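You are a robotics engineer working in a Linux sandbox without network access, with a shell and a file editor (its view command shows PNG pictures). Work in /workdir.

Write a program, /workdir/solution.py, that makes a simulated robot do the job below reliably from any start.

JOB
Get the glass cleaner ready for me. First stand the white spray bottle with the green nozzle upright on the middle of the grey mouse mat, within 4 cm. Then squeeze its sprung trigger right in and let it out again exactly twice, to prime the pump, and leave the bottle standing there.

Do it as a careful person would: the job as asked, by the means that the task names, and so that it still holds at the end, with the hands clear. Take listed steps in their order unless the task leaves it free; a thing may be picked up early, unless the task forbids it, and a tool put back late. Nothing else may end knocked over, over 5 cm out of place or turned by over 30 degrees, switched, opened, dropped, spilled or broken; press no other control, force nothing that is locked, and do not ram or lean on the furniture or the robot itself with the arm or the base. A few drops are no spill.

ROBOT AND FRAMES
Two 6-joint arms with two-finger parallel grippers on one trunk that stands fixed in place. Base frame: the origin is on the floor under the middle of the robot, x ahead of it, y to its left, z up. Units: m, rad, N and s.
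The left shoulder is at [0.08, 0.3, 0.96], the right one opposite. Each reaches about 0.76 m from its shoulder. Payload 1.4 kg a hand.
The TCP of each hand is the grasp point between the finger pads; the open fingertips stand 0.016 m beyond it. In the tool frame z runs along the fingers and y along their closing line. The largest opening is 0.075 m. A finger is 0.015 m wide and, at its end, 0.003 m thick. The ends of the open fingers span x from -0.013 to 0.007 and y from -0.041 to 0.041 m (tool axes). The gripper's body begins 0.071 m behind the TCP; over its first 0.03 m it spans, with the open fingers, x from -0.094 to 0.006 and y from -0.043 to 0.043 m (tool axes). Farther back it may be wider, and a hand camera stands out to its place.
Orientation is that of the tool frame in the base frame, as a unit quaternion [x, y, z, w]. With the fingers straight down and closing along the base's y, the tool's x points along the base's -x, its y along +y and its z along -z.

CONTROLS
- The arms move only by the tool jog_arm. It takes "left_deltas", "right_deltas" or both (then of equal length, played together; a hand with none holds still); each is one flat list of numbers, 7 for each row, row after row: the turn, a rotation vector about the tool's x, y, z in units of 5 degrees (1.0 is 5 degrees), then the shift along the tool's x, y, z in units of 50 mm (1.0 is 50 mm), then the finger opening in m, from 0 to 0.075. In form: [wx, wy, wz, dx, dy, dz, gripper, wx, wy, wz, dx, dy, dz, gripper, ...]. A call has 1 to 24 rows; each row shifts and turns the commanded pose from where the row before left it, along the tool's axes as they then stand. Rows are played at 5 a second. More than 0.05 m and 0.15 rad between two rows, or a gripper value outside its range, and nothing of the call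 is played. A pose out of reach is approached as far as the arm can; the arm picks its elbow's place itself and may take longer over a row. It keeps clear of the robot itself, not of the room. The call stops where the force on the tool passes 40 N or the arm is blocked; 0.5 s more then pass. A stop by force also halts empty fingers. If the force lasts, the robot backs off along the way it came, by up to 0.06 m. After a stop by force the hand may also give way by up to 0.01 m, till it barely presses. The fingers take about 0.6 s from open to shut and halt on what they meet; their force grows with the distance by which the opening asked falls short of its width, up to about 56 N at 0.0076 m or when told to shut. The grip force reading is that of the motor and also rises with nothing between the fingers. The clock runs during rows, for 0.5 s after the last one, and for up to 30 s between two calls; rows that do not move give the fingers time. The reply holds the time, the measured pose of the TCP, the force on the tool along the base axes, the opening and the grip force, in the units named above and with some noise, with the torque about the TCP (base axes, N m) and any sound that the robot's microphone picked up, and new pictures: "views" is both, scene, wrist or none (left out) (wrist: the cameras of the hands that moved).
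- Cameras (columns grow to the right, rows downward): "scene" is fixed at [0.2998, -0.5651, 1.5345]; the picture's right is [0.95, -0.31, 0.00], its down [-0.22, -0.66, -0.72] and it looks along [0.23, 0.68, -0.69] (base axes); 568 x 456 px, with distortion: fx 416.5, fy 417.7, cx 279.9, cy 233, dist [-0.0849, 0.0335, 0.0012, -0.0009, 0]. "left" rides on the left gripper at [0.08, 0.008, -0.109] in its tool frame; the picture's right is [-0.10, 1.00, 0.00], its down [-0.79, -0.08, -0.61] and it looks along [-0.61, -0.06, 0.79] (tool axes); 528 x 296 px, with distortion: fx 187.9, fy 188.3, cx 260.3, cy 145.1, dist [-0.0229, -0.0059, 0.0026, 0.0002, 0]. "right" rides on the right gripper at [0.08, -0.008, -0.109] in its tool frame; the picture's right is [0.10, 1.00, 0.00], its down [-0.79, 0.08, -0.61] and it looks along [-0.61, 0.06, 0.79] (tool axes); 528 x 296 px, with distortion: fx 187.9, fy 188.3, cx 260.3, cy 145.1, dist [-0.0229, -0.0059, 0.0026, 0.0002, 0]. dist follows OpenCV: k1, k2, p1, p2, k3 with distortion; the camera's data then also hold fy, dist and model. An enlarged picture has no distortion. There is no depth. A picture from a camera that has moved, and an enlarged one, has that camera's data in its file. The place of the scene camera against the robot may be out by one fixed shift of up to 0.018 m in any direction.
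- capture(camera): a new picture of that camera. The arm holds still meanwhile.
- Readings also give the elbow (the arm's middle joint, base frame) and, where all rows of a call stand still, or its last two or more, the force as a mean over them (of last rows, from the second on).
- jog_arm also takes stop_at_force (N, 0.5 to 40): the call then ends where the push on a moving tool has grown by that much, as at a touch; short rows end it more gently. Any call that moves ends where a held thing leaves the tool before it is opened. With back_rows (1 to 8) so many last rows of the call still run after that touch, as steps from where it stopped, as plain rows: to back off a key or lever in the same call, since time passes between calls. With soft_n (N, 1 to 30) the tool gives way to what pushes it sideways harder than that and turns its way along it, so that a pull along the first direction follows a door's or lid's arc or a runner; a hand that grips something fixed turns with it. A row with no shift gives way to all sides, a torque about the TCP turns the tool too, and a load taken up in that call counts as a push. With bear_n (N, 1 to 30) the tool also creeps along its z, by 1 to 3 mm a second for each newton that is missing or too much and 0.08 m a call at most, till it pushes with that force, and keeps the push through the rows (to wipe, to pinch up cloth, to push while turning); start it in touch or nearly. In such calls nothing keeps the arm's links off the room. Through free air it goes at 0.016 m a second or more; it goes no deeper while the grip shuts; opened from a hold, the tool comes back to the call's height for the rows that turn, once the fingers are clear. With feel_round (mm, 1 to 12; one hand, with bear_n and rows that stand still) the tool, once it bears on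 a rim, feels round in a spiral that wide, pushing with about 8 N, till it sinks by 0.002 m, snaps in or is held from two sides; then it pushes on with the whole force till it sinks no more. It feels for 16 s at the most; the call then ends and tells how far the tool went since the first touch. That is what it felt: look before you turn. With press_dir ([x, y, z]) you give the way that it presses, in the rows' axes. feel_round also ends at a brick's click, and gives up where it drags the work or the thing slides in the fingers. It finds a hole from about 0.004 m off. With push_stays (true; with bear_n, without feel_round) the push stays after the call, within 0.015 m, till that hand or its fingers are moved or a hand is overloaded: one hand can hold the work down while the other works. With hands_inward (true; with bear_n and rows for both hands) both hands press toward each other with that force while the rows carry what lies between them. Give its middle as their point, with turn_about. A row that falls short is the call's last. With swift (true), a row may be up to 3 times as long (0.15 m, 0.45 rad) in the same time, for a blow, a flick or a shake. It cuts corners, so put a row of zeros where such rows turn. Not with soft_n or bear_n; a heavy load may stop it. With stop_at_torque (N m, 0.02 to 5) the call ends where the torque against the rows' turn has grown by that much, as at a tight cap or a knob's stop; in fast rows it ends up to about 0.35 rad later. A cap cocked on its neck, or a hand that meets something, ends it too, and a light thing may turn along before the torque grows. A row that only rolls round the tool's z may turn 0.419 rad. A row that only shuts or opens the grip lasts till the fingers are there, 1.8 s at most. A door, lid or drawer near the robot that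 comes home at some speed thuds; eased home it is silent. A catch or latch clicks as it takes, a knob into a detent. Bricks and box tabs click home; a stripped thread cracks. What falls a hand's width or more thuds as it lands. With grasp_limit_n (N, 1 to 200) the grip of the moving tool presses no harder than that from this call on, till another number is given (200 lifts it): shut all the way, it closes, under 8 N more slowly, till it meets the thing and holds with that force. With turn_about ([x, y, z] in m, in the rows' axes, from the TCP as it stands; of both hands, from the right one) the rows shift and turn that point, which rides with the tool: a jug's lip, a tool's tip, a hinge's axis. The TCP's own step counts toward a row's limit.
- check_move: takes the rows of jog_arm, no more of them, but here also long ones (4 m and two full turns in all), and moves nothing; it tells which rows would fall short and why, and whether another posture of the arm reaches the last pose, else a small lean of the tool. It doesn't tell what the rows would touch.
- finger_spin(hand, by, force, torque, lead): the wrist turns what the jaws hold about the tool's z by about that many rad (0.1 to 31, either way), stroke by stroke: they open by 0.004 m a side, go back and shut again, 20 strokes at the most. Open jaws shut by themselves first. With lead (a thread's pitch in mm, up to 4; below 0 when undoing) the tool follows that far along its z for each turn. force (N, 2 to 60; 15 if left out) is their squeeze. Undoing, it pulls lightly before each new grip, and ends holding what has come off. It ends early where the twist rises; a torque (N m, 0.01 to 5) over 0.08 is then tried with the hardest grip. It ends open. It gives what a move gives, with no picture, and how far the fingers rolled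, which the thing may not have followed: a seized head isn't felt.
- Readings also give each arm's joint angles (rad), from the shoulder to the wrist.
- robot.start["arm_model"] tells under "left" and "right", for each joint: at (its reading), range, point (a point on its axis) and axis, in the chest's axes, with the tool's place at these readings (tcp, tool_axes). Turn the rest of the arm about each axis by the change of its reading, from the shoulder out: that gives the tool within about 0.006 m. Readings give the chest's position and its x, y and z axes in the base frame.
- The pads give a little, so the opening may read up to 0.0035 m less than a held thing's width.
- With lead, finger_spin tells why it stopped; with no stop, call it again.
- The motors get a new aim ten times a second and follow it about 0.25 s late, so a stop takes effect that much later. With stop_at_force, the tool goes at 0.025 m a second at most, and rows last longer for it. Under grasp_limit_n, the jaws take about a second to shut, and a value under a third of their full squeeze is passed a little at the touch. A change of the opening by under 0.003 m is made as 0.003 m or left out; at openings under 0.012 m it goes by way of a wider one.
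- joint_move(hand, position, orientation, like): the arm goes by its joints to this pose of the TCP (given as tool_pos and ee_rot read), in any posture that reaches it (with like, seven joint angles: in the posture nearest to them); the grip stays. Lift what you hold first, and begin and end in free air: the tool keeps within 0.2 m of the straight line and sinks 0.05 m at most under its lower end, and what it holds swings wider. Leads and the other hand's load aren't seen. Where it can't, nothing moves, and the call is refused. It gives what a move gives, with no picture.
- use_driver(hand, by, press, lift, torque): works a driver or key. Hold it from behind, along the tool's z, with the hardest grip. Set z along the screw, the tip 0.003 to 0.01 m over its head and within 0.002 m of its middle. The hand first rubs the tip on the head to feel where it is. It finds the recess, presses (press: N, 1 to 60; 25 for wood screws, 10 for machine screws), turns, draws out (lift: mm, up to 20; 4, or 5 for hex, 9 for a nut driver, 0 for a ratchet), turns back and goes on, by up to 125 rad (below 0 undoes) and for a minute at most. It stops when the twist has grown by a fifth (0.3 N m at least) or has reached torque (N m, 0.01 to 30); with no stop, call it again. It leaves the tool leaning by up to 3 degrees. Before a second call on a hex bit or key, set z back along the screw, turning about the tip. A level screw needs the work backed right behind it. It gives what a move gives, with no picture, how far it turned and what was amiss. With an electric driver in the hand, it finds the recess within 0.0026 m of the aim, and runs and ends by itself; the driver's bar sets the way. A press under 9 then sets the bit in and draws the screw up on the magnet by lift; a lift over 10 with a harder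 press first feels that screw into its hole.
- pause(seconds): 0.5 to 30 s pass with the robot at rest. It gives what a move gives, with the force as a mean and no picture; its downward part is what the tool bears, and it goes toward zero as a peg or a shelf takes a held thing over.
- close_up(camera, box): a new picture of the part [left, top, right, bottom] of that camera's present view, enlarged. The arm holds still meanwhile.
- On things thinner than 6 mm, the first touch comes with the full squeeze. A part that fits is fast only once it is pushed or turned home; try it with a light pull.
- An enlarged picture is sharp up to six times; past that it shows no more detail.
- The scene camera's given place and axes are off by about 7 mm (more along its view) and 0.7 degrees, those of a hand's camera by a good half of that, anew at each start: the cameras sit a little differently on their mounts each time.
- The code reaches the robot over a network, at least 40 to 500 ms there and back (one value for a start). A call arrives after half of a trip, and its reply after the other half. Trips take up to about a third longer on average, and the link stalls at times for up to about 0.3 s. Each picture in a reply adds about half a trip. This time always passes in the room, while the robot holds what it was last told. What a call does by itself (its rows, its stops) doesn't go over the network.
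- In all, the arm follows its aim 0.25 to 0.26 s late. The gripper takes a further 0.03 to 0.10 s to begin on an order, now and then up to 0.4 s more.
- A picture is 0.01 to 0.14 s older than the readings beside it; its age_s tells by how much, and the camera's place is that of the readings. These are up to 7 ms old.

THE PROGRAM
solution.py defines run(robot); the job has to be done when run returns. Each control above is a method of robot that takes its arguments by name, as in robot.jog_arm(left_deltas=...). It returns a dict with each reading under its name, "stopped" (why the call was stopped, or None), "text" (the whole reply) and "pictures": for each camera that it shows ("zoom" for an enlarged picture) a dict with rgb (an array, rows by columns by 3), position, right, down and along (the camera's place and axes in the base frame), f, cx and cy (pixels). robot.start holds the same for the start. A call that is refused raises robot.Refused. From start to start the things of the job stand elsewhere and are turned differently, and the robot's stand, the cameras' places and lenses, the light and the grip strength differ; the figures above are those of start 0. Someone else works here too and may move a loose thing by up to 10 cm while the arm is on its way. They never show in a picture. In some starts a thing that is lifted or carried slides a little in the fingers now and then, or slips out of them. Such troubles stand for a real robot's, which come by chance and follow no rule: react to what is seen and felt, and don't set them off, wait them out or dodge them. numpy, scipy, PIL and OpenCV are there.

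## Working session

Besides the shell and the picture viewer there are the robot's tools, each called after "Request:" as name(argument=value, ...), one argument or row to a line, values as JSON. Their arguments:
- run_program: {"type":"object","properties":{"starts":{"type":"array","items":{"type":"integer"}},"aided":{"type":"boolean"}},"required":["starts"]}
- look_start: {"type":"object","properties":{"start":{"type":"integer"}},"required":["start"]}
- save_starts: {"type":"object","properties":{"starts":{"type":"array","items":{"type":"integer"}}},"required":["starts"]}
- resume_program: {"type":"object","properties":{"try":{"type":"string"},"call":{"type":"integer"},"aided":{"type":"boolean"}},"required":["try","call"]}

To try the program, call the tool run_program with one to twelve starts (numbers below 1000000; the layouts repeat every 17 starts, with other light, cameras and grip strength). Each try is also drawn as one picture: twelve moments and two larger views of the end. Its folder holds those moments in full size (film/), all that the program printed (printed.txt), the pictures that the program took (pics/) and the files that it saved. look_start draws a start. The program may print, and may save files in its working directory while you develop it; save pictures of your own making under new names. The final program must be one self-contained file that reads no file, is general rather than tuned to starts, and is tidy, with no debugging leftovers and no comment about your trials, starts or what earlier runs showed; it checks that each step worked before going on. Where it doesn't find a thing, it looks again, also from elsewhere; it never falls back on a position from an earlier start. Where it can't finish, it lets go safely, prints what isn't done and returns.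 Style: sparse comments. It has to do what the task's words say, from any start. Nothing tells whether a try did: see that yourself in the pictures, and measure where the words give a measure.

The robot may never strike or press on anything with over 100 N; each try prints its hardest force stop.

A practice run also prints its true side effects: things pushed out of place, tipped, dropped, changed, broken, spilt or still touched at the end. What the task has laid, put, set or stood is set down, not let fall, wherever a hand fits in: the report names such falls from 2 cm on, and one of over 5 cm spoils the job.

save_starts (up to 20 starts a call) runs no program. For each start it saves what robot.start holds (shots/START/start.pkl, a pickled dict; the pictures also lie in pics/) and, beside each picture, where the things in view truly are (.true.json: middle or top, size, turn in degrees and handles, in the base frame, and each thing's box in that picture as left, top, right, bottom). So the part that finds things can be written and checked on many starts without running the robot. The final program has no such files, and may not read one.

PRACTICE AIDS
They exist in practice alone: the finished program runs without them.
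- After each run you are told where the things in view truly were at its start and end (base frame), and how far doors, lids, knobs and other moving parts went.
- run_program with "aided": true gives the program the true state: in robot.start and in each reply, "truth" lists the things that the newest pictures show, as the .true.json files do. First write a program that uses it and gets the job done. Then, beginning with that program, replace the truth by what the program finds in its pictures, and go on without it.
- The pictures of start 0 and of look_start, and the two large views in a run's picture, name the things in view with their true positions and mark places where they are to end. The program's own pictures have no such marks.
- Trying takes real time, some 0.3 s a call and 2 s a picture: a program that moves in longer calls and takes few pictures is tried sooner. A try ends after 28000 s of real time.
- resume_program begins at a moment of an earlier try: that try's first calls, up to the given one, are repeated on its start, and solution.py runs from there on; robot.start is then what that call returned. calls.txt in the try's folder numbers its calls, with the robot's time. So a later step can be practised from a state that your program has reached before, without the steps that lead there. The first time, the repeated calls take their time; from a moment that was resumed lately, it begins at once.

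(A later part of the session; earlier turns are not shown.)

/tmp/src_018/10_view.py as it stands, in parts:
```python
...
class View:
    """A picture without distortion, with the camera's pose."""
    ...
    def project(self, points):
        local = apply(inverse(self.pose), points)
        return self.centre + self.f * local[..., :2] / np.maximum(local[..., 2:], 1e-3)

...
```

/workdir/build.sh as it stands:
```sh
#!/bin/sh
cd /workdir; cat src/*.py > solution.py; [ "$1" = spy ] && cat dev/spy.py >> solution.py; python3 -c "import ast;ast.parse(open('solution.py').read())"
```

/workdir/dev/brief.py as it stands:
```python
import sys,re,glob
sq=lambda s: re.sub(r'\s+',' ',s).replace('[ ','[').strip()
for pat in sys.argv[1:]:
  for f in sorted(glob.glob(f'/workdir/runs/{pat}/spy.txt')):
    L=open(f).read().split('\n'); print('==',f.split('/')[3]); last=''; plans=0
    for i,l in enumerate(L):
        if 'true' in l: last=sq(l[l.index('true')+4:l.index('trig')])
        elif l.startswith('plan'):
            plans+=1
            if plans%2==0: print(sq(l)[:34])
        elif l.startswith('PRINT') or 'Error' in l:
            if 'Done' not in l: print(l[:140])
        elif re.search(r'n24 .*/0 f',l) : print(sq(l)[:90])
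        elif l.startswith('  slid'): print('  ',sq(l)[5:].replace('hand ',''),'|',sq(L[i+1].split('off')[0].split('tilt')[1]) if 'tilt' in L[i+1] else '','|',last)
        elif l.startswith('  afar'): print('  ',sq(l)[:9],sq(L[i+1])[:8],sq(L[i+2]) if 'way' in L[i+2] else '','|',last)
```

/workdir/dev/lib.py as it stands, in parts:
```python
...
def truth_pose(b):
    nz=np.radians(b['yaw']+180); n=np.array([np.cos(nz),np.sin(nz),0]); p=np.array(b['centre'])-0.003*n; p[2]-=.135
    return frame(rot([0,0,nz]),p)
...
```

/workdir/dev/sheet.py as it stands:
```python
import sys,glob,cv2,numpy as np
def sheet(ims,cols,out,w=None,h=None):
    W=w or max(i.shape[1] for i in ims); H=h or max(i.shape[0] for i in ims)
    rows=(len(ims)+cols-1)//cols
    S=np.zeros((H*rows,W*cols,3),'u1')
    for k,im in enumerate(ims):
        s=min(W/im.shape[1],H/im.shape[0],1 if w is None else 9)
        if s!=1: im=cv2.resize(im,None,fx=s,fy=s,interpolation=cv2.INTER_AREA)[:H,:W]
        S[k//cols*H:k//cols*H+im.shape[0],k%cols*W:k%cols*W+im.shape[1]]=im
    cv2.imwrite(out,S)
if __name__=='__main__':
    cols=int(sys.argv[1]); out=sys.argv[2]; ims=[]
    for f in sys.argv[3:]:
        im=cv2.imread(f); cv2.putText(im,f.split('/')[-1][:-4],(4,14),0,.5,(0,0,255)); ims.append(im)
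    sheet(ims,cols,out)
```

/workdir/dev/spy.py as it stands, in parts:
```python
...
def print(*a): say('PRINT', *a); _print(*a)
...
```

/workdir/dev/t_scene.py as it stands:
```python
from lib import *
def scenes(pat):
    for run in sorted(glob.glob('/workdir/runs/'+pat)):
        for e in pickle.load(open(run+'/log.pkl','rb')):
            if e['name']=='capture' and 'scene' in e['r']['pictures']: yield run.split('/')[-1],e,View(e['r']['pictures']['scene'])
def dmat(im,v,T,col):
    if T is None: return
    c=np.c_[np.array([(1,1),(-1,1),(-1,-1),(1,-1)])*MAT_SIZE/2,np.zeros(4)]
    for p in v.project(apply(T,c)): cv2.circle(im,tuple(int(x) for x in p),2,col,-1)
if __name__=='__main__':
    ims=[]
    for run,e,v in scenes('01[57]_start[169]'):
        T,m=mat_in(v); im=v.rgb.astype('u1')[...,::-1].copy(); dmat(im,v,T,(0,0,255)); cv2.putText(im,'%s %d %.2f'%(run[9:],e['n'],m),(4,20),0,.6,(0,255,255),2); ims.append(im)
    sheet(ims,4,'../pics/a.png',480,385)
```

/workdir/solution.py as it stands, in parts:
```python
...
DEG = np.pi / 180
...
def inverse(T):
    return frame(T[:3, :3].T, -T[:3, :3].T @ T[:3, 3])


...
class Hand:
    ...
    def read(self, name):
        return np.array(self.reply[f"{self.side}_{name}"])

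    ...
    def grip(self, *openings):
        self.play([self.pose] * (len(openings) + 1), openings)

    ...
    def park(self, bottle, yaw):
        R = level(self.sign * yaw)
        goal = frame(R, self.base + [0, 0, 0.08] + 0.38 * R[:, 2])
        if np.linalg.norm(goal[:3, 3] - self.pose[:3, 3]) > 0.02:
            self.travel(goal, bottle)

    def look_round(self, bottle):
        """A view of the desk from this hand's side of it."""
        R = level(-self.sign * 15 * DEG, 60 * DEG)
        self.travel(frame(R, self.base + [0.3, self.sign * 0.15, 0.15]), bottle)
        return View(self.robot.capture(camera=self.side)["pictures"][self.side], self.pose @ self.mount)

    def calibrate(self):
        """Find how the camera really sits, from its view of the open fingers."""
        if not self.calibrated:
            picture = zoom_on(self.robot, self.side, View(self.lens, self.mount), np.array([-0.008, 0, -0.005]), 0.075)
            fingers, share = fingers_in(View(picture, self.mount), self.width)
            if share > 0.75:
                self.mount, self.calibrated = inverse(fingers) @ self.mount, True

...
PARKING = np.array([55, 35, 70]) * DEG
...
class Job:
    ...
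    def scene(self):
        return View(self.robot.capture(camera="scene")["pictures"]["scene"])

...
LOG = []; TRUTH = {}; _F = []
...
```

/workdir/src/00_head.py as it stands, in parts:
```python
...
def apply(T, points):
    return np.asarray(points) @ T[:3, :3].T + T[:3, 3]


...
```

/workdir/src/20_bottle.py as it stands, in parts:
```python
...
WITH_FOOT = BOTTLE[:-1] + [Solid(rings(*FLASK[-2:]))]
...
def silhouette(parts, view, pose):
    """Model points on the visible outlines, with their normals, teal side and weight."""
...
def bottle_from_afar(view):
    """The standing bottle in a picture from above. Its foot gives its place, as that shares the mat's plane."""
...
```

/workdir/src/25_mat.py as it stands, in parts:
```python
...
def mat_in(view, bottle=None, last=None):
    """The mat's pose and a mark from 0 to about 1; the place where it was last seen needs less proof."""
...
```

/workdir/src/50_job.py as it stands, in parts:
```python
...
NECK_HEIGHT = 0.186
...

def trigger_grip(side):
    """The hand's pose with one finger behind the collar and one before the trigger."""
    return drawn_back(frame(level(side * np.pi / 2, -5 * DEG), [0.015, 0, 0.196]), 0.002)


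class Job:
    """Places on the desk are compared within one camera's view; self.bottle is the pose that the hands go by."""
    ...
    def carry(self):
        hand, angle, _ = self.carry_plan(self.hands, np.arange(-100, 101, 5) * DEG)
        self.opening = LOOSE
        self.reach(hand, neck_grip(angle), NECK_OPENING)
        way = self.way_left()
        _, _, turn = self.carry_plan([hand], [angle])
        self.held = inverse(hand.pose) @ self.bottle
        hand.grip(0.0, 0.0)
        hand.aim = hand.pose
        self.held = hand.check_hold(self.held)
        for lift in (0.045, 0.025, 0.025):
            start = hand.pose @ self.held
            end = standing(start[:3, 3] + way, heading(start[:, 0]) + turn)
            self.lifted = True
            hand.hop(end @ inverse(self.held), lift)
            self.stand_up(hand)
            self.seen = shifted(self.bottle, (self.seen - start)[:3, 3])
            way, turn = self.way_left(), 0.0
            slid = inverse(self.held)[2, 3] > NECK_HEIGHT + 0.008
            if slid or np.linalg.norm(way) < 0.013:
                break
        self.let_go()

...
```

Request:
run_program(
  starts=[76,77,78,79,80,83,84,82],
  aided=true,
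)

```text
start 76: the program ran to its end; ended at 182 s after 65 calls; force stops 0; side effects: none; picture: runs/026_start76/film.png
truly, at the start (base frame, m): spray bottle middle [0.692, -0.104, 0.935], turned -112.0 degrees; mouse mat middle [0.519, 0.229, 0.802], turned -109.0 degrees; spray bottle trigger middle [0.706, -0.07, 1.025], turned to -0.0 degrees (shut 0.0, open 20.0); dial middle [0.78, 0.34, 0.848], turned to 0.0 degrees (shut 0.0, open 355.0); timer middle [0.78, 0.34, 0.817], turned -100.0 degrees; mobile phone middle [0.75, 0.108, 0.805], turned -115.0 degrees; yellow order book cover middle [0.651, 0.101, 0.63], turned to -0.0 degrees (shut 0.0, open 185.0); yellow order book middle [0.647, 0.1, 0.625], turned -6.0 degrees
truly, at the end (base frame, m): spray bottle middle [0.512, 0.224, 0.938], turned -63.0 degrees; mouse mat middle [0.519, 0.229, 0.802], turned -109.0 degrees; spray bottle trigger middle [0.496, 0.257, 1.029], turned to -0.0 degrees (shut 0.0, open 20.0); keyboard middle [0.65, 0.665, 0.813], turned -88.0 degrees
truly, parts that move: spray bottle trigger turns from 0 (shut) to 20 (open) degrees: -0 at the start, -0 to 20 on the way, -0 at the end; dial turns from 0 (shut) to 355 (open) degrees: 0 at the start, 0 to 0 on the way, 0 at the end; yellow order book cover turns from 0 (shut) to 185 (open) degrees: -0 at the start, -0 to -0 on the way, -0 at the end; red hardback notebook cover turns from 0 (shut) to 185 (open) degrees: -0 at the start, -0 to -0 on the way, -0 at the end; lilac notebook cover turns from 0 (shut) to 180 (open) degrees: 0 at the start, 0 to 0 on the way, 0 at the end; white notebook cover turns from 0 (shut) to 180 (open) degrees: 0 at the start, 0 to 0 on the way, 0 at the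 end; maroon notebook cover turns from 0 (shut) to 180 (open) degrees: 0 at the start, 0 to 0 on the way, 0 at the end; tablet cover turns from 0 (shut) to 180 (open) degrees: -0 at the start, -0 to -0 on the way, -0 at the end
Done: the bottle stands on the middle of the mat and its pump is primed.

start 77: the program ran to its end; ended at 153 s after 49 calls; force stops 0; side effects: none; picture: runs/026_start77/film.png
truly, at the start (base frame, m): spray bottle middle [0.654, -0.14, 0.935], turned 75.0 degrees; mouse mat middle [0.54, 0.141, 0.802], turned -88.0 degrees; spray bottle trigger middle [0.645, -0.176, 1.025], turned to -0.0 degrees (shut 0.0, open 20.0); dial middle [0.78, 0.29, 0.848], turned to 0.0 degrees (shut 0.0, open 355.0); timer middle [0.78, 0.29, 0.817], turned -100.0 degrees; keyboard middle [0.65, 0.615, 0.813], turned -88.0 degrees; mobile phone middle [0.75, 0.058, 0.805], turned -115.0 degrees; yellow order book cover middle [0.651, 0.051, 0.63], turned to -0.0 degrees (shut 0.0, open 185.0); yellow order book middle [0.647, 0.05, 0.625], turned -6.0 degrees
truly, at the end (base frame, m): spray bottle middle [0.523, 0.122, 0.938], turned 102.0 degrees; mouse mat middle [0.54, 0.141, 0.802], turned -88.0 degrees; spray bottle trigger middle [0.531, 0.086, 1.029], turned to -0.0 degrees (shut 0.0, open 20.0); keyboard middle [0.65, 0.615, 0.813], turned -88.0 degrees; computer mouse middle [0.43, 0.95, 0.819], turned -90.0 degrees
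truly, parts that move: spray bottle trigger turns from 0 (shut) to 20 (open) degrees: -0 at the start, -0 to 20 on the way, -0 at the end; dial turns from 0 (shut) to 355 (open) degrees: 0 at the start, 0 to 0 on the way, 0 at the end; yellow order book cover turns from 0 (shut) to 185 (open) degrees: -0 at the start, -0 to -0 on the way, -0 at the end; red hardback notebook cover turns from 0 (shut) to 185 (open) degrees: -0 at the start, -0 to -0 on the way, -0 at the end; maroon notebook cover turns from 0 (shut) to 180 (open) degrees: 0 at the start, 0 to 0 on the way, 0 at the end; lilac notebook cover turns from 0 (shut) to 180 (open) degrees: 0 at the start, 0 to 0 on the way, 0 at the end; tablet cover turns from 0 (shut) to 180 (open) degrees: -0 at the start, -0 to -0 on the way, -0 at the end; computer power button slides from 0 (shut) to 2 (open) mm: -0 at the start, -0 to -0 on the way, -0 at the end
Done: the bottle stands on the middle of the mat and its pump is primed.

start 78: the program ran to its end; ended at 132 s after 56 calls; force stops 0; side effects: none; picture: runs/026_start78/film.png
truly, at the start (base frame, m): spray bottle middle [0.677, -0.077, 0.935], turned -103.0 degrees; mouse mat middle [0.554, 0.207, 0.802], turned 90.0 degrees; spray bottle trigger middle [0.685, -0.041, 1.025], turned to -0.0 degrees (shut 0.0, open 20.0); yellow order book cover middle [0.701, 0.151, 0.63], turned to -0.0 degrees (shut 0.0, open 185.0); yellow order book middle [0.697, 0.15, 0.625], turned -6.0 degrees; mobile phone middle [0.8, 0.158, 0.805], turned -115.0 degrees; dial middle [0.83, 0.39, 0.848], turned to 0.0 degrees (shut 0.0, open 355.0); timer middle [0.83, 0.39, 0.817], turned -100.0 degrees
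truly, at the end (base frame, m): spray bottle middle [0.543, 0.22, 0.938], turned -72.0 degrees; mouse mat middle [0.554, 0.207, 0.802], turned 90.0 degrees; spray bottle trigger middle [0.531, 0.254, 1.029], turned to -0.0 degrees (shut 0.0, open 20.0)
truly, parts that move: spray bottle trigger turns from 0 (shut) to 20 (open) degrees: -0 at the start, -0 to 20 on the way, -0 at the end; yellow order book cover turns from 0 (shut) to 185 (open) degrees: -0 at the start, -0 to -0 on the way, -0 at the end; dial turns from 0 (shut) to 355 (open) degrees: 0 at the start, 0 to 0 on the way, 0 at the end; maroon notebook cover turns from 0 (shut) to 180 (open) degrees: 0 at the start, 0 to 0 on the way, 0 at the end; lilac notebook cover turns from 0 (shut) to 180 (open) degrees: 0 at the start, 0 to 0 on the way, 0 at the end; white notebook cover turns from 0 (shut) to 180 (open) degrees: 0 at the start, 0 to 0 on the way, 0 at the end; tablet cover turns from 0 (shut) to 180 (open) degrees: -0 at the start, -0 to -0 on the way, -0 at the end; top drawer slides from 0 (shut) to 300 (open) mm: 0 at the start, 0 to 0 on the way, 0 at the end
Done: the bottle stands on the middle of the mat and its pump is primed.

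start 79: the program ran to its end; ended at 236 s after 72 calls; force stops 0; side effects: none; picture: runs/026_start79/film.png
truly, at the start (base frame, m): spray bottle middle [0.729, -0.046, 0.935], turned 89.0 degrees; mouse mat middle [0.58, 0.17, 0.802], turned -90.0 degrees; spray bottle trigger middle [0.728, -0.082, 1.025], turned to -0.0 degrees (shut 0.0, open 20.0); yellow order book cover middle [0.701, 0.151, 0.63], turned to -0.0 degrees (shut 0.0, open 185.0); yellow order book middle [0.697, 0.15, 0.625], turned -6.0 degrees; mobile phone middle [0.8, 0.158, 0.805], turned -115.0 degrees; dial middle [0.83, 0.39, 0.848], turned to 0.0 degrees (shut 0.0, open 355.0); timer middle [0.83, 0.39, 0.817], turned -100.0 degrees
truly, at the end (base frame, m): spray bottle middle [0.574, 0.161, 0.938], turned 114.0 degrees; mouse mat middle [0.58, 0.17, 0.802], turned -90.0 degrees; spray bottle trigger middle [0.589, 0.128, 1.029], turned to -0.0 degrees (shut 0.0, open 20.0)
truly, parts that move: spray bottle trigger turns from 0 (shut) to 20 (open) degrees: -0 at the start, -0 to 20 on the way, -0 at the end; yellow order book cover turns from 0 (shut) to 185 (open) degrees: -0 at the start, -0 to -0 on the way, -0 at the end; dial turns from 0 (shut) to 355 (open) degrees: 0 at the start, 0 to 0 on the way, 0 at the end; red hardback notebook cover turns from 0 (shut) to 185 (open) degrees: -0 at the start, -0 to -0 on the way, -0 at the end; lilac notebook cover turns from 0 (shut) to 180 (open) degrees: 0 at the start, 0 to 0 on the way, 0 at the end; white notebook cover turns from 0 (shut) to 180 (open) degrees: 0 at the start, 0 to 0 on the way, 0 at the end; black hardback notebook cover turns from 0 (shut) to 185 (open) degrees: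 -0 at the start, -0 to -0 on the way, -0 at the end; maroon notebook cover turns from 0 (shut) to 180 (open) degrees: 0 at the start, 0 to 0 on the way, 0 at the end
Done: the bottle stands on the middle of the mat and its pump is primed.

start 80: the program ran to its end; ended at 136 s after 50 calls; force stops 0; side effects: none; picture: runs/026_start80/film.png
truly, at the start (base frame, m): spray bottle middle [0.694, -0.085, 0.935], turned 153.0 degrees; mouse mat middle [0.519, 0.141, 0.802], turned 97.0 degrees; spray bottle trigger middle [0.727, -0.102, 1.025], turned to -0.0 degrees (shut 0.0, open 20.0); dial middle [0.78, 0.34, 0.848], turned to 0.0 degrees (shut 0.0, open 355.0); timer middle [0.78, 0.34, 0.817], turned -100.0 degrees; mobile phone middle [0.75, 0.108, 0.805], turned -115.0 degrees; yellow order book cover middle [0.651, 0.101, 0.63], turned to -0.0 degrees (shut 0.0, open 185.0); yellow order book middle [0.647, 0.1, 0.625], turned -6.0 degrees
truly, at the end (base frame, m): spray bottle middle [0.509, 0.13, 0.938], turned 120.0 degrees; mouse mat middle [0.519, 0.141, 0.802], turned 97.0 degrees; spray bottle trigger middle [0.527, 0.098, 1.029], turned to -0.0 degrees (shut 0.0, open 20.0); keyboard middle [0.65, 0.665, 0.813], turned -88.0 degrees
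truly, parts that move: spray bottle trigger turns from 0 (shut) to 20 (open) degrees: -0 at the start, -0 to 20 on the way, -0 at the end; dial turns from 0 (shut) to 355 (open) degrees: 0 at the start, 0 to 0 on the way, 0 at the end; yellow order book cover turns from 0 (shut) to 185 (open) degrees: -0 at the start, -0 to -0 on the way, -0 at the end; red hardback notebook cover turns from 0 (shut) to 185 (open) degrees: -0 at the start, -0 to -0 on the way, -0 at the end; lilac notebook cover turns from 0 (shut) to 180 (open) degrees: 0 at the start, 0 to 0 on the way, 0 at the end; white notebook cover turns from 0 (shut) to 180 (open) degrees: 0 at the start, 0 to 0 on the way, 0 at the end; maroon notebook cover turns from 0 (shut) to 180 (open) degrees: 0 at the start, 0 to 0 on the way, 0 at the end; tablet cover turns from 0 (shut) to 180 (open) degrees: -0 at the start, -0 to -0 on the way, -0 at the end
Done: the bottle stands on the middle of the mat and its pump is primed.

start 83: the program ran to its end; ended at 146 s after 58 calls; force stops 0; side effects: none; picture: runs/026_start83/film.png
truly, at the start (base frame, m): spray bottle middle [0.742, -0.036, 0.935], turned -105.0 degrees; mouse mat middle [0.547, 0.118, 0.802], turned -98.0 degrees; spray bottle trigger middle [0.751, 0.0, 1.025], turned to -0.0 degrees (shut 0.0, open 20.0); yellow order book cover middle [0.701, 0.151, 0.63], turned to -0.0 degrees (shut 0.0, open 185.0); yellow order book middle [0.697, 0.15, 0.625], turned -6.0 degrees; mobile phone middle [0.8, 0.158, 0.805], turned -115.0 degrees; dial middle [0.83, 0.39, 0.848], turned to 0.0 degrees (shut 0.0, open 355.0); timer middle [0.83, 0.39, 0.817], turned -100.0 degrees
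truly, at the end (base frame, m): spray bottle middle [0.54, 0.123, 0.938], turned -110.0 degrees; mouse mat middle [0.547, 0.118, 0.802], turned -98.0 degrees; spray bottle trigger middle [0.552, 0.158, 1.029], turned to -0.0 degrees (shut 0.0, open 20.0)
truly, parts that move: spray bottle trigger turns from 0 (shut) to 20 (open) degrees: -0 at the start, -0 to 20 on the way, -0 at the end; yellow order book cover turns from 0 (shut) to 185 (open) degrees: -0 at the start, -0 to -0 on the way, -0 at the end; dial turns from 0 (shut) to 355 (open) degrees: 0 at the start, 0 to 0 on the way, 0 at the end; red hardback notebook cover turns from 0 (shut) to 185 (open) degrees: -0 at the start, -0 to -0 on the way, -0 at the end; maroon notebook cover turns from 0 (shut) to 180 (open) degrees: 0 at the start, 0 to 0 on the way, 0 at the end; lilac notebook cover turns from 0 (shut) to 180 (open) degrees: 0 at the start, 0 to 0 on the way, 0 at the end; white notebook cover turns from 0 (shut) to 180 (open) degrees: 0 at the start, 0 to 0 on the way, 0 at the end; tablet cover turns from 0 (shut) to 180 (open) degrees: -0 at the start, -0 to -0 on the way, -0 at the end
Done: the bottle stands on the middle of the mat and its pump is primed.

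start 84: the program ran to its end; ended at 191 s after 71 calls; force stops 0; side effects: none; picture: runs/026_start84/film.png
truly, at the start (base frame, m): spray bottle middle [0.691, -0.103, 0.935], turned 164.0 degrees; mouse mat middle [0.498, 0.167, 0.802], turned -120.0 degrees; spray bottle trigger middle [0.727, -0.113, 1.025], turned to -0.0 degrees (shut 0.0, open 20.0); dial middle [0.78, 0.34, 0.848], turned to 0.0 degrees (shut 0.0, open 355.0); timer middle [0.78, 0.34, 0.817], turned -100.0 degrees; mobile phone middle [0.75, 0.108, 0.805], turned -115.0 degrees; yellow order book cover middle [0.651, 0.101, 0.63], turned to -0.0 degrees (shut 0.0, open 185.0); yellow order book middle [0.647, 0.1, 0.625], turned -6.0 degrees
truly, at the end (base frame, m): spray bottle middle [0.494, 0.16, 0.938], turned 121.0 degrees; mouse mat middle [0.498, 0.167, 0.802], turned -120.0 degrees; spray bottle trigger middle [0.513, 0.128, 1.029], turned to -0.0 degrees (shut 0.0, open 20.0); keyboard middle [0.65, 0.665, 0.813], turned -88.0 degrees
truly, parts that move: spray bottle trigger turns from 0 (shut) to 20 (open) degrees: -0 at the start, -0 to 20 on the way, -0 at the end; dial turns from 0 (shut) to 355 (open) degrees: 0 at the start, 0 to 0 on the way, 0 at the end; yellow order book cover turns from 0 (shut) to 185 (open) degrees: -0 at the start, -0 to -0 on the way, -0 at the end; red hardback notebook cover turns from 0 (shut) to 185 (open) degrees: -0 at the start, -0 to -0 on the way, -0 at the end; lilac notebook cover turns from 0 (shut) to 180 (open) degrees: 0 at the start, 0 to 0 on the way, 0 at the end; white notebook cover turns from 0 (shut) to 180 (open) degrees: 0 at the start, 0 to 0 on the way, 0 at the end; red diary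 cover turns from 0 (shut) to 185 (open) degrees: -0 at the start, -0 to -0 on the way, -0 at the end; tablet cover turns from 0 (shut) to 180 (open) degrees: -0 at the start, -0 to -0 on the way, -0 at the end
Done: the bottle stands on the middle of the mat and its pump is primed.

start 82: the program ran to its end; ended at 136 s after 55 calls; force stops 0; side effects: none; picture: runs/026_start82/film.png
truly, at the start (base frame, m): spray bottle middle [0.752, -0.033, 0.935], turned -131.0 degrees; mouse mat middle [0.519, 0.232, 0.802], turned 79.0 degrees; spray bottle trigger middle [0.776, -0.005, 1.025], turned to -0.0 degrees (shut 0.0, open 20.0); mobile phone middle [0.75, 0.158, 0.805], turned -115.0 degrees; yellow order book cover middle [0.651, 0.151, 0.63], turned to -0.0 degrees (shut 0.0, open 185.0); yellow order book middle [0.647, 0.15, 0.625], turned -6.0 degrees; dial middle [0.78, 0.39, 0.848], turned to 0.0 degrees (shut 0.0, open 355.0); timer middle [0.78, 0.39, 0.817], turned -100.0 degrees
truly, at the end (base frame, m): spray bottle middle [0.517, 0.234, 0.938], turned -72.0 degrees; mouse mat middle [0.519, 0.232, 0.802], turned 79.0 degrees; spray bottle trigger middle [0.505, 0.269, 1.029], turned to -0.0 degrees (shut 0.0, open 20.0)
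truly, parts that move: spray bottle trigger turns from 0 (shut) to 20 (open) degrees: -0 at the start, -0 to 20 on the way, -0 at the end; yellow order book cover turns from 0 (shut) to 185 (open) degrees: -0 at the start, -0 to -0 on the way, -0 at the end; dial turns from 0 (shut) to 355 (open) degrees: 0 at the start, 0 to 0 on the way, 0 at the end; red hardback notebook cover turns from 0 (shut) to 185 (open) degrees: -0 at the start, -0 to -0 on the way, -0 at the end; lilac notebook cover turns from 0 (shut) to 180 (open) degrees: 0 at the start, 0 to 0 on the way, 0 at the end; white notebook cover turns from 0 (shut) to 180 (open) degrees: 0 at the start, 0 to 0 on the way, 0 at the end; maroon notebook cover turns from 0 (shut) to 180 (open) degrees: 0 at the start, 0 to 0 on the way, 0 at the end; small brown notebook cover turns from 0 (shut) to 180 (open) degrees: -0 at the start, -0 to -0 on the way, -0 at the end
Done: the bottle stands on the middle of the mat and its pump is primed.
```

```bash
cd /workdir; python3 dev/brief.py '026_start7[679]' '026_start84' | cut -c1-150
```

```text
== 026_start76
   afar 0.80 mat 0.97  | [692. -104. 935.] yaw 68.0 tilt 0
   afar 0.62 mat 0.99 way [-166. 338.3 -0. ] | [692. -104. 935.] yaw 68.0 tilt 0
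plan right grip -70 turn 50 from [
   0.68 [3.8 -0.5 182.6] yaw -70.1 pitch -3.4 roll 0.2 | [-0.3 0.3] | [692. -104. 935.] yaw 68.0 tilt 0
#18 t51 r n24 p [525.4 228.7 1009.6] F [0.6 -0.2 0.9] w29.8/0 f54
   0.75 [4.2 -0.9 183.4] yaw -65.1 pitch -11.8 roll -1.3 | [6.7 4.1] | [524. 219. 941.] yaw 115.0 tilt 10
   0.70 [3.9 -0.6 183.5] yaw -65.9 pitch -14.3 roll -1.3 | [2.4 0.2] | [513. 209. 940.] yaw 115.0 tilt 4
   0.70 [3.8 -0.6 183.1] yaw -66.0 pitch -14.4 roll -1.1 | [0.3 0.2] | [508. 208. 939.] yaw 115.0 tilt 2
   afar 0.76 mat 0.73 way [5.1 20.7 -0. ] | [508. 208. 939.] yaw 115.0 tilt 2
#26 t72 r n24 p [510.7 231.1 1012.8] F [2.5 2.3 -1.7] w29.5/0 f52
   0.66 [3.6 -0.5 185.7] yaw -65.3 pitch -20.0 roll -0.8 | [4.3 3.8] | [513. 224. 941.] yaw 114.0 tilt 7
   0.67 [3.5 -0.4 185.8] yaw -65.6 pitch -20.2 roll -0.7 | [1.4 0.3] | [505. 215. 939.] yaw 114.0 tilt 2
   afar 0.81 mat 0.77 way [10.2 14.7 -0. ] | [505. 215. 939.] yaw 114.0 tilt 2
#32 t90 r n24 p [511.6 233.4 1011.8] F [-2.4 -1.3 -0.3] w29.6/0 f53
   0.67 [3.5 -0.4 185.6] yaw -65.7 pitch -20.3 roll -0.8 | [1.4 0.2] | [517. 231. 939.] yaw 114.0 tilt 3
   0.68 [3.5 -0.4 185.6] yaw -65.6 pitch -20.4 roll -0.8 | [1.3 -0.1] | [517. 230. 939.] yaw 114.0 tilt 2
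   afar 0.81 mat 0.74 way [-0.4 -0.5 -0. ] | [517. 230. 939.] yaw 114.0 tilt 2
   afar 0.89 mat 0.98  | [514. 225. 938.] yaw 115.0 tilt 0
   afar 0.52 mat 0.89 way [3.9 7.6 0. ] | [514. 225. 938.] yaw 115.0 tilt 0
   afar 0.89 mat 0.98  | [512. 224. 938.] yaw 117.0 tilt 0
== 026_start77
   afar 0.87 mat 0.98  | [654. -140. 935.] yaw -105.0 tilt 0
   afar 0.86 mat 0.49 way [-113.5 274.6 -0. ] | [654. -140. 935.] yaw -105.0 tilt 0
plan right grip 95 turn 40 from [6
   0.73 [2.1 -0.3 186. ] yaw 95.6 pitch -3.9 roll 1.0 | [0.1 0.6] | [655. -140. 935.] yaw -106.0 tilt 0
#18 t48 r n24 p [546.8 131.2 1022.2] F [-1.1 1.5 3.9] w32.7/0 f52
   0.65 [3.4 -0.2 205.5] yaw 101.8 pitch -13.9 roll -0.1 | [7. 1.7] | [542. 127. 940.] yaw -74.0 tilt 7
   0.63 [3.3 -0.2 205.3] yaw 101.8 pitch -14.4 roll -0.3 | [1.4 -0.1] | [528. 123. 939.] yaw -74.0 tilt 1
   afar 0.69 mat 0.97 way [15.3 10. -0. ] | [528. 123. 939.] yaw -74.0 tilt 1
   afar 0.81 mat 0.97  | [525. 123. 938.] yaw -76.0 tilt 0
   afar 0.67 mat 0.97 way [16.1 14.1 -0. ] | [525. 123. 938.] yaw -76.0 tilt 0
   afar 0.82 mat 0.98  | [523. 122. 938.] yaw -78.0 tilt 0
== 026_start79
   afar 0.87 mat 0.98  | [729. -46. 935.] yaw -91.0 tilt 0
   afar 0.67 mat 0.92 way [-144.5 214.2 -0. ] | [729. -46. 935.] yaw -91.0 tilt 0
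plan right grip 95 turn 30 from [7
   0.76 [1.2 -0.5 186.1] yaw 94.8 pitch -4.5 roll 0.1 | [0.3 0.1] | [729. -46. 935.] yaw -91.0 tilt 0
#18 t54 r n24 p [594.9 168.5 1010. ] F [2.4 2.4 0.3] w32.8/0 f52
   0.61 [-1.9 -1.2 205.6] yaw 108.1 pitch -15.2 roll -3.5 | [9.4 1. ] | [574. 160. 940.] yaw -73.0 tilt 9
   0.63 [-2.4 -1. 206.9] yaw 110.6 pitch -15.6 roll -3.6 | [0.8 -1.3] | [554. 157. 938.] yaw -73.0 tilt 0
   afar 0.62 mat 0.81 way [34.5 4.9 -0. ] | [553. 157. 938.] yaw -73.0 tilt 0
   afar 0.88 mat 0.96  | [553. 157. 938.] yaw -73.0 tilt 0
   afar 0.71 mat 0.87 way [26.7 12. 0. ] | [554. 157. 938.] yaw -73.0 tilt 0
plan right grip 95 turn 10 from [5
   0.67 [3.4 -0. 184.7] yaw 94.9 pitch -4.0 roll 0.2 | [0.4 -0.3] | [554. 157. 938.] yaw -73.0 tilt 0
#41 t148 r n24 p [586.3 171.7 990.1] F [-4.2 -4.3 -1.1] w31.3/0 f51
   0.66 [2.4 -0. 185.3] yaw 94.5 pitch -5.1 roll 0.5 | [1.8 1.5] | [579. 167. 939.] yaw -63.0 tilt 2
   0.68 [2. -0. 185.2] yaw 95.0 pitch -6.6 roll 0.4 | [1.2 0.2] | [577. 164. 939.] yaw -63.0 tilt 1
   afar 0.67 mat 0.77 way [6.5 4.8 -0. ] | [577. 164. 939.] yaw -63.0 tilt 1
   afar 0.91 mat 0.94  | [575. 163. 938.] yaw -63.0 tilt 0
   afar 0.57 mat 0.76 way [6.3 5.4 -0. ] | [576. 164. 938.] yaw -63.0 tilt 1
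   afar 0.91 mat 0.94  | [574. 161. 938.] yaw -66.0 tilt 0
== 026_start84
   afar 0.82 mat 0.96  | [691. -103. 935.] yaw -16.0 tilt 0
   afar 0.74 mat 1.14 way [-189. 264.6 -0. ] | [691. -103. 935.] yaw -16.0 tilt 0
plan right grip 55 turn -20 from [
   0.75 [6.1 -0.4 181.1] yaw 43.9 pitch -5.4 roll -1.4 | [2. 1.] | [694. -104. 936.] yaw -6.0 tilt 3
#17 t46 r n24 p [479.6 164.4 1019.9] F [-0.5 -0.2 0.6] w29.8/0 f56
   0.69 [7.5 -0.4 183.8] yaw 45.4 pitch -10.9 roll -0.7 | [6.2 2. ] | [501. 157. 941.] yaw -28.0 tilt 7
   0.69 [6.9 -0.6 185.4] yaw 45.4 pitch -10.3 roll -0.4 | [1.3 0.5] | [490. 153. 939.] yaw -28.0 tilt 3
   afar 0.87 mat 0.80 way [9.3 7.9 -0. ] | [490. 153. 939.] yaw -28.0 tilt 3
   afar 0.91 mat 0.95  | [486. 147. 938.] yaw -25.0 tilt 0
   afar 0.80 mat 0.76 way [13.2 18.2 -0. ] | [486. 147. 938.] yaw -25.0 tilt 0
plan right grip 85 turn -30 from [
   0.70 [3.3 -0.3 186.6] yaw 84.2 pitch -3.6 roll -0.6 | [0.1 -0.3] | [486. 147. 938.] yaw -25.0 tilt 0
#40 t109 r n24 p [480.3 172.9 1021.3] F [-0.1 -0.2 0.5] w32.2/0 f56
   0.70 [2.7 -0.2 186.3] yaw 84.1 pitch -4.7 roll -0.7 | [1.7 0.7] | [501. 165. 939.] yaw -56.0 tilt 2
   0.70 [2.4 -0.3 186.4] yaw 84.0 pitch -5.4 roll -0.6 | [1.6 0.4] | [499. 164. 939.] yaw -56.0 tilt 2
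   afar 0.81 mat 0.73 way [3. 5.4 -0. ] | [499. 164. 939.] yaw -56.0 tilt 2
   afar 0.90 mat 0.95  | [495. 161. 938.] yaw -58.0 tilt 0
   afar 0.81 mat 0.70 way [4.4 7.6 -0. ] | [495. 161. 938.] yaw -58.0 tilt 0
   afar 0.90 mat 0.95  | [494. 160. 938.] yaw -59.0 tilt 0
```

```bash
cd /workdir; python3 - <<'EOF'
p='src/50_job.py'; s=open(p).read()
s=s.replace('''            slid = inverse(self.held)[2, 3] > NECK_HEIGHT + 0.008
            if slid or np.linalg.norm(way) < 0.013:
                break
''','''            if np.linalg.norm(way) < 0.013 or has_slid(inverse(self.held)):
                break
''')
s=s.replace('''def trigger_grip(side):''','''def has_slid(grip):
    return grip[2, 3] > NECK_HEIGHT + 0.008 or grip[2, 2] > np.sin(12 * DEG)


def trigger_grip(side):''')
open(p,'w').write(s)
EOF
cat > dev/inj_view.py <<'EOF'

_vp = Job.viewpoints
def _only_hands(self):
    for i, v in enumerate(_vp(self)):
        if i >= 3: yield v
Job.viewpoints = _only_hands
EOF
./build.sh spy; cat dev/inj_view.py >> solution.py; cd dev; python3 - <<'EOF'
from lib import *
L=[e for e in pickle.load(open('/workdir/runs/024_start75/log.pkl','rb')) if e['name']=='capture' and 'scene' not in e['r']['pictures']][:2]
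sheet([list(e['r']['pictures'].values())[0]['rgb'][::-1,::-1,::-1].copy() for e in L],2,'/workdir/pics/a.png',528,296)
EOF
```

```text
(no output)
```

View /workdir/pics/a.png

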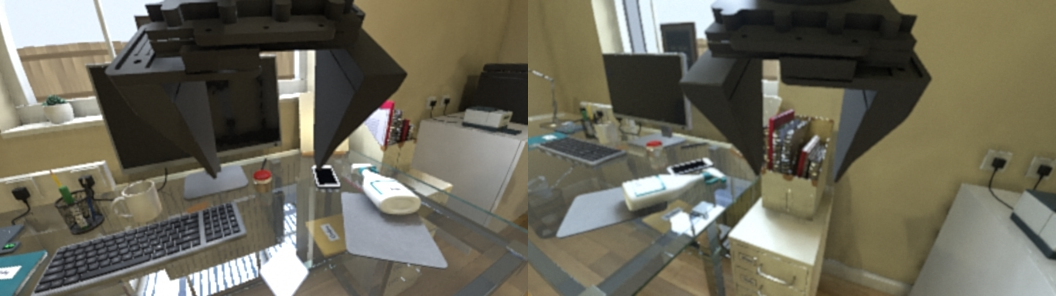

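```bash
cd /workdir; cat > dev/inj_view.py <<'EOF'

def _x(robot):
    job = Job(robot)
    for h in job.hands: h.park(None, PARKING[0])
    job.scene()
    for h in job.hands:
        h.calibrate()
        v = h.look_round(None); LOG[-1].update(pose=v.pose)
        h.park(None, PARKING[0])
_run = _x
EOF
./build.sh spy; cat dev/inj_view.py >> solution.py
```

```text
(no output)
```

Request:
run_program(
  starts=[0,6,11,21,42],
  aided=true,
)

```text
start 0: the program ran to its end; ended at 34 s after 11 calls; force stops 0; side effects: none; picture: runs/027_start0/film.png
truly, at the start (base frame, m): spray bottle middle [0.736, 0.059, 0.935], turned 117.0 degrees; mouse mat middle [0.511, 0.288, 0.802], turned -109.0 degrees; spray bottle trigger middle [0.753, 0.026, 1.025], turned to -0.0 degrees (shut 0.0, open 20.0); yellow order book cover middle [0.651, 0.251, 0.63], turned to -0.0 degrees (shut 0.0, open 185.0); mobile phone middle [0.75, 0.258, 0.805], turned -115.0 degrees; yellow order book middle [0.647, 0.25, 0.625], turned -6.0 degrees; dial middle [0.78, 0.49, 0.848], turned to 0.0 degrees (shut 0.0, open 355.0); timer middle [0.78, 0.49, 0.817], turned -100.0 degrees
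truly, at the end (base frame, m): spray bottle middle [0.736, 0.059, 0.935], turned 117.0 degrees; mouse mat middle [0.511, 0.288, 0.802], turned -109.0 degrees; spray bottle trigger middle [0.753, 0.026, 1.025], turned to -0.0 degrees (shut 0.0, open 20.0)
truly, parts that move: spray bottle trigger turns from 0 (shut) to 20 (open) degrees: -0 at the start, -0 to -0 on the way, -0 at the end; yellow order book cover turns from 0 (shut) to 185 (open) degrees: -0 at the start, -0 to -0 on the way, -0 at the end; dial turns from 0 (shut) to 355 (open) degrees: 0 at the start, 0 to 0 on the way, 0 at the end

start 6: the program ran to its end; ended at 29 s after 11 calls; force stops 0; side effects: none; picture: runs/027_start6/film.png
truly, at the start (base frame, m): spray bottle middle [0.752, -0.185, 0.935], turned -86.0 degrees; mouse mat middle [0.444, -0.043, 0.802], turned 92.0 degrees; spray bottle trigger middle [0.75, -0.148, 1.025], turned to -0.0 degrees (shut 0.0, open 20.0); dial middle [0.73, 0.24, 0.848], turned to 0.0 degrees (shut 0.0, open 355.0); keyboard middle [0.6, 0.565, 0.813], turned -88.0 degrees; timer middle [0.73, 0.24, 0.817], turned -100.0 degrees; mobile phone middle [0.7, 0.008, 0.805], turned -115.0 degrees; top drawer middle [0.701, -0.406, 0.595], slid to 0.0 (shut 0.0, open 0.3); yellow order book cover middle [0.601, 0.001, 0.63], turned to -0.0 degrees (shut 0.0, open 185.0); yellow order book middle [0.597, 0.0, 0.625], turned -6.0 degrees; red hardback notebook middle [0.84, -0.328, 0.864], turned 0.0 degrees; plastic folder middle [0.842, -0.303, 0.851], turned 0.0 degrees; lilac notebook middle [0.841, -0.349, 0.85], turned -1.0 degrees; maroon notebook middle [0.844, -0.311, 0.849], turned 0.0 degrees; red hardback notebook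 cover middle [0.843, -0.334, 0.865], turned to -0.0 degrees (shut 0.0, open 185.0)
truly, at the end (base frame, m): spray bottle middle [0.752, -0.185, 0.935], turned -86.0 degrees; mouse mat middle [0.444, -0.043, 0.802], turned 92.0 degrees; spray bottle trigger middle [0.75, -0.148, 1.025], turned to -0.0 degrees (shut 0.0, open 20.0); computer mouse middle [0.38, 0.9, 0.819], turned -90.0 degrees; keyboard middle [0.6, 0.565, 0.813], turned -88.0 degrees
truly, parts that move: spray bottle trigger turns from 0 (shut) to 20 (open) degrees: -0 at the start, -0 to -0 on the way, -0 at the end; dial turns from 0 (shut) to 355 (open) degrees: 0 at the start, 0 to 0 on the way, 0 at the end; top drawer slides from 0 (shut) to 300 (open) mm: 0 at the start, 0 to 0 on the way, 0 at the end; yellow order book cover turns from 0 (shut) to 185 (open) degrees: -0 at the start, -0 to -0 on the way, -0 at the end; red hardback notebook cover turns from 0 (shut) to 185 (open) degrees: -0 at the start, -0 to -0 on the way, -0 at the end

start 11: the program ran to its end; ended at 30 s after 11 calls; force stops 0; side effects: none; picture: runs/027_start11/film.png
truly, at the start (base frame, m): spray bottle middle [0.729, -0.046, 0.935], turned 89.0 degrees; mouse mat middle [0.58, 0.17, 0.802], turned -90.0 degrees; spray bottle trigger middle [0.728, -0.082, 1.025], turned to -0.0 degrees (shut 0.0, open 20.0); yellow order book cover middle [0.701, 0.151, 0.63], turned to -0.0 degrees (shut 0.0, open 185.0); yellow order book middle [0.697, 0.15, 0.625], turned -6.0 degrees; mobile phone middle [0.8, 0.158, 0.805], turned -115.0 degrees; dial middle [0.83, 0.39, 0.848], turned to 0.0 degrees (shut 0.0, open 355.0); timer middle [0.83, 0.39, 0.817], turned -100.0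 degrees
truly, at the end (base frame, m): spray bottle middle [0.729, -0.046, 0.935], turned 89.0 degrees; mouse mat middle [0.58, 0.17, 0.802], turned -90.0 degrees; spray bottle trigger middle [0.728, -0.082, 1.025], turned to -0.0 degrees (shut 0.0, open 20.0)
truly, parts that move: spray bottle trigger turns from 0 (shut) to 20 (open) degrees: -0 at the start, -0 to -0 on the way, -0 at the end; yellow order book cover turns from 0 (shut) to 185 (open) degrees: -0 at the start, -0 to -0 on the way, -0 at the end; dial turns from 0 (shut) to 355 (open) degrees: 0 at the start, 0 to 0 on the way, 0 at the end

start 21: the program ran to its end; ended at 30 s after 11 calls; force stops 0; side effects: none; picture: runs/027_start21/film.png
truly, at the start (base frame, m): spray bottle middle [0.627, -0.145, 0.935], turned 104.0 degrees; mouse mat middle [0.541, 0.181, 0.802], turned 24.0 degrees; spray bottle trigger middle [0.635, -0.181, 1.025], turned to -0.0 degrees (shut 0.0, open 20.0); dial middle [0.83, 0.29, 0.848], turned to 0.0 degrees (shut 0.0, open 355.0); timer middle [0.83, 0.29, 0.817], turned -100.0 degrees; keyboard middle [0.7, 0.615, 0.813], turned -88.0 degrees
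truly, at the end (base frame, m): spray bottle middle [0.627, -0.145, 0.935], turned 104.0 degrees; mouse mat middle [0.541, 0.181, 0.802], turned 24.0 degrees; spray bottle trigger middle [0.635, -0.181, 1.025], turned to -0.0 degrees (shut 0.0, open 20.0); computer mouse middle [0.48, 0.95, 0.819], turned -90.0 degrees
truly, parts that move: spray bottle trigger turns from 0 (shut) to 20 (open) degrees: -0 at the start, -0 to -0 on the way, -0 at the end; dial turns from 0 (shut) to 355 (open) degrees: 0 at the start, 0 to 0 on the way, 0 at the end

start 42: the program ran to its end; ended at 30 s after 11 calls; force stops 0; side effects: none; picture: runs/027_start42/film.png
truly, at the start (base frame, m): spray bottle middle [0.692, -0.104, 0.935], turned -112.0 degrees; mouse mat middle [0.519, 0.229, 0.802], turned -109.0 degrees; spray bottle trigger middle [0.706, -0.07, 1.025], turned to -0.0 degrees (shut 0.0, open 20.0); dial middle [0.78, 0.34, 0.848], turned to 0.0 degrees (shut 0.0, open 355.0); timer middle [0.78, 0.34, 0.817], turned -100.0 degrees; mobile phone middle [0.75, 0.108, 0.805], turned -115.0 degrees; yellow order book cover middle [0.651, 0.101, 0.63], turned to -0.0 degrees (shut 0.0, open 185.0); yellow order book middle [0.647, 0.1, 0.625], turned -6.0 degrees
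truly, at the end (base frame, m): spray bottle middle [0.692, -0.104, 0.935], turned -112.0 degrees; mouse mat middle [0.519, 0.229, 0.802], turned -109.0 degrees; spray bottle trigger middle [0.706, -0.07, 1.025], turned to -0.0 degrees (shut 0.0, open 20.0); keyboard middle [0.65, 0.665, 0.813], turned -88.0 degrees
truly, parts that move: spray bottle trigger turns from 0 (shut) to 20 (open) degrees: -0 at the start, -0 to -0 on the way, -0 at the end; dial turns from 0 (shut) to 355 (open) degrees: 0 at the start, 0 to 0 on the way, 0 at the end; yellow order book cover turns from 0 (shut) to 185 (open) degrees: -0 at the start, -0 to -0 on the way, -0 at the end
```

```bash
cd /workdir; ./build.sh; cd dev; cat > t_round.py <<'EOF'
from t_scene import *
from multiprocessing import Pool
cv2.setNumThreads(1)
def one(c):
    run,e,TT=c; v=View(list(e['r']['pictures'].values())[0],e['pose']); B=truth_pose(TT['spray bottle']); mc=np.array(TT['mouse mat']['centre'])
    T,mk=bottle_from_afar(v); M,mm=mat_in(v,T if mk>.6 else None)
    im=np.clip(v.rgb,0,255).astype('u1')[...,::-1].copy(); dmat(im,v,M,(0,0,255))
    if T is not None:
        for p in v.project(apply(T,silhouette(WITH_FOOT,v,T)[0]))[::3]: cv2.circle(im,(int(p[0]),int(p[1])),0,(255,0,255),-1)
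    return f"{run} {e['kw']['camera']:5s} eye {v.eye} bottle {mk:.2f} {None if T is None else ((T-B)[:2,3]*1000).round()} mat {mm:.2f} {((M[:3,3]-mc)[:2]*1000).round()}",im[::-1,::-1].copy()
C=[]
for run in sorted(glob.glob('/workdir/runs/'+sys.argv[1])):
    TT={}
    for e in pickle.load(open(run+'/log.pkl','rb')):
        for t in e.get('r',{}).get('truth') or []: TT[t['name']]=t
        if e['name']=='capture' and 'scene' not in e['r']['pictures']: C.append((run[-11:],e,dict(TT)))
with Pool(2) as p: R=p.map(one,C)
print('\n'.join(r[0] for r in R)); sheet([r[1] for r in R][:6],2,'/workdir/pics/a.png',528,296)
EOF
python3 t_round.py '027*'
```

```text
/027_start0 left  eye [0.238 0.487 1.166] bottle 0.00 None mat 0.95 [15. 18.]
/027_start0 right eye [ 0.237 -0.487  1.166] bottle 0.43 [-34. -73.] mat 0.87 [ 13. -38.]
027_start11 left  eye [0.234 0.491 1.164] bottle 0.59 [-58.  42.] mat 0.87 [-7. 21.]
027_start11 right eye [ 0.244 -0.485  1.164] bottle 0.48 [-150.  286.] mat 0.87 [ -8. -22.]
027_start21 left  eye [0.244 0.486 1.162] bottle 0.63 [-62.  65.] mat 0.87 [11.  4.]
027_start21 right eye [ 0.237 -0.489  1.167] bottle 0.48 [-67. -63.] mat 0.69 [-27. -86.]
027_start42 left  eye [0.238 0.481 1.164] bottle 0.70 [46. -5.] mat 0.88 [29. 25.]
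027_start42 right eye [ 0.237 -0.488  1.164] bottle 0.51 [-261. -227.] mat 0.65 [ -27. -103.]
/027_start6 left  eye [0.232 0.491 1.166] bottle 0.53 [-274.  316.] mat 0.85 [  3. -24.]
/027_start6 right eye [ 0.241 -0.49   1.16 ] bottle 0.58 [-41. -20.] mat 0.90 [-13. -16.]
```

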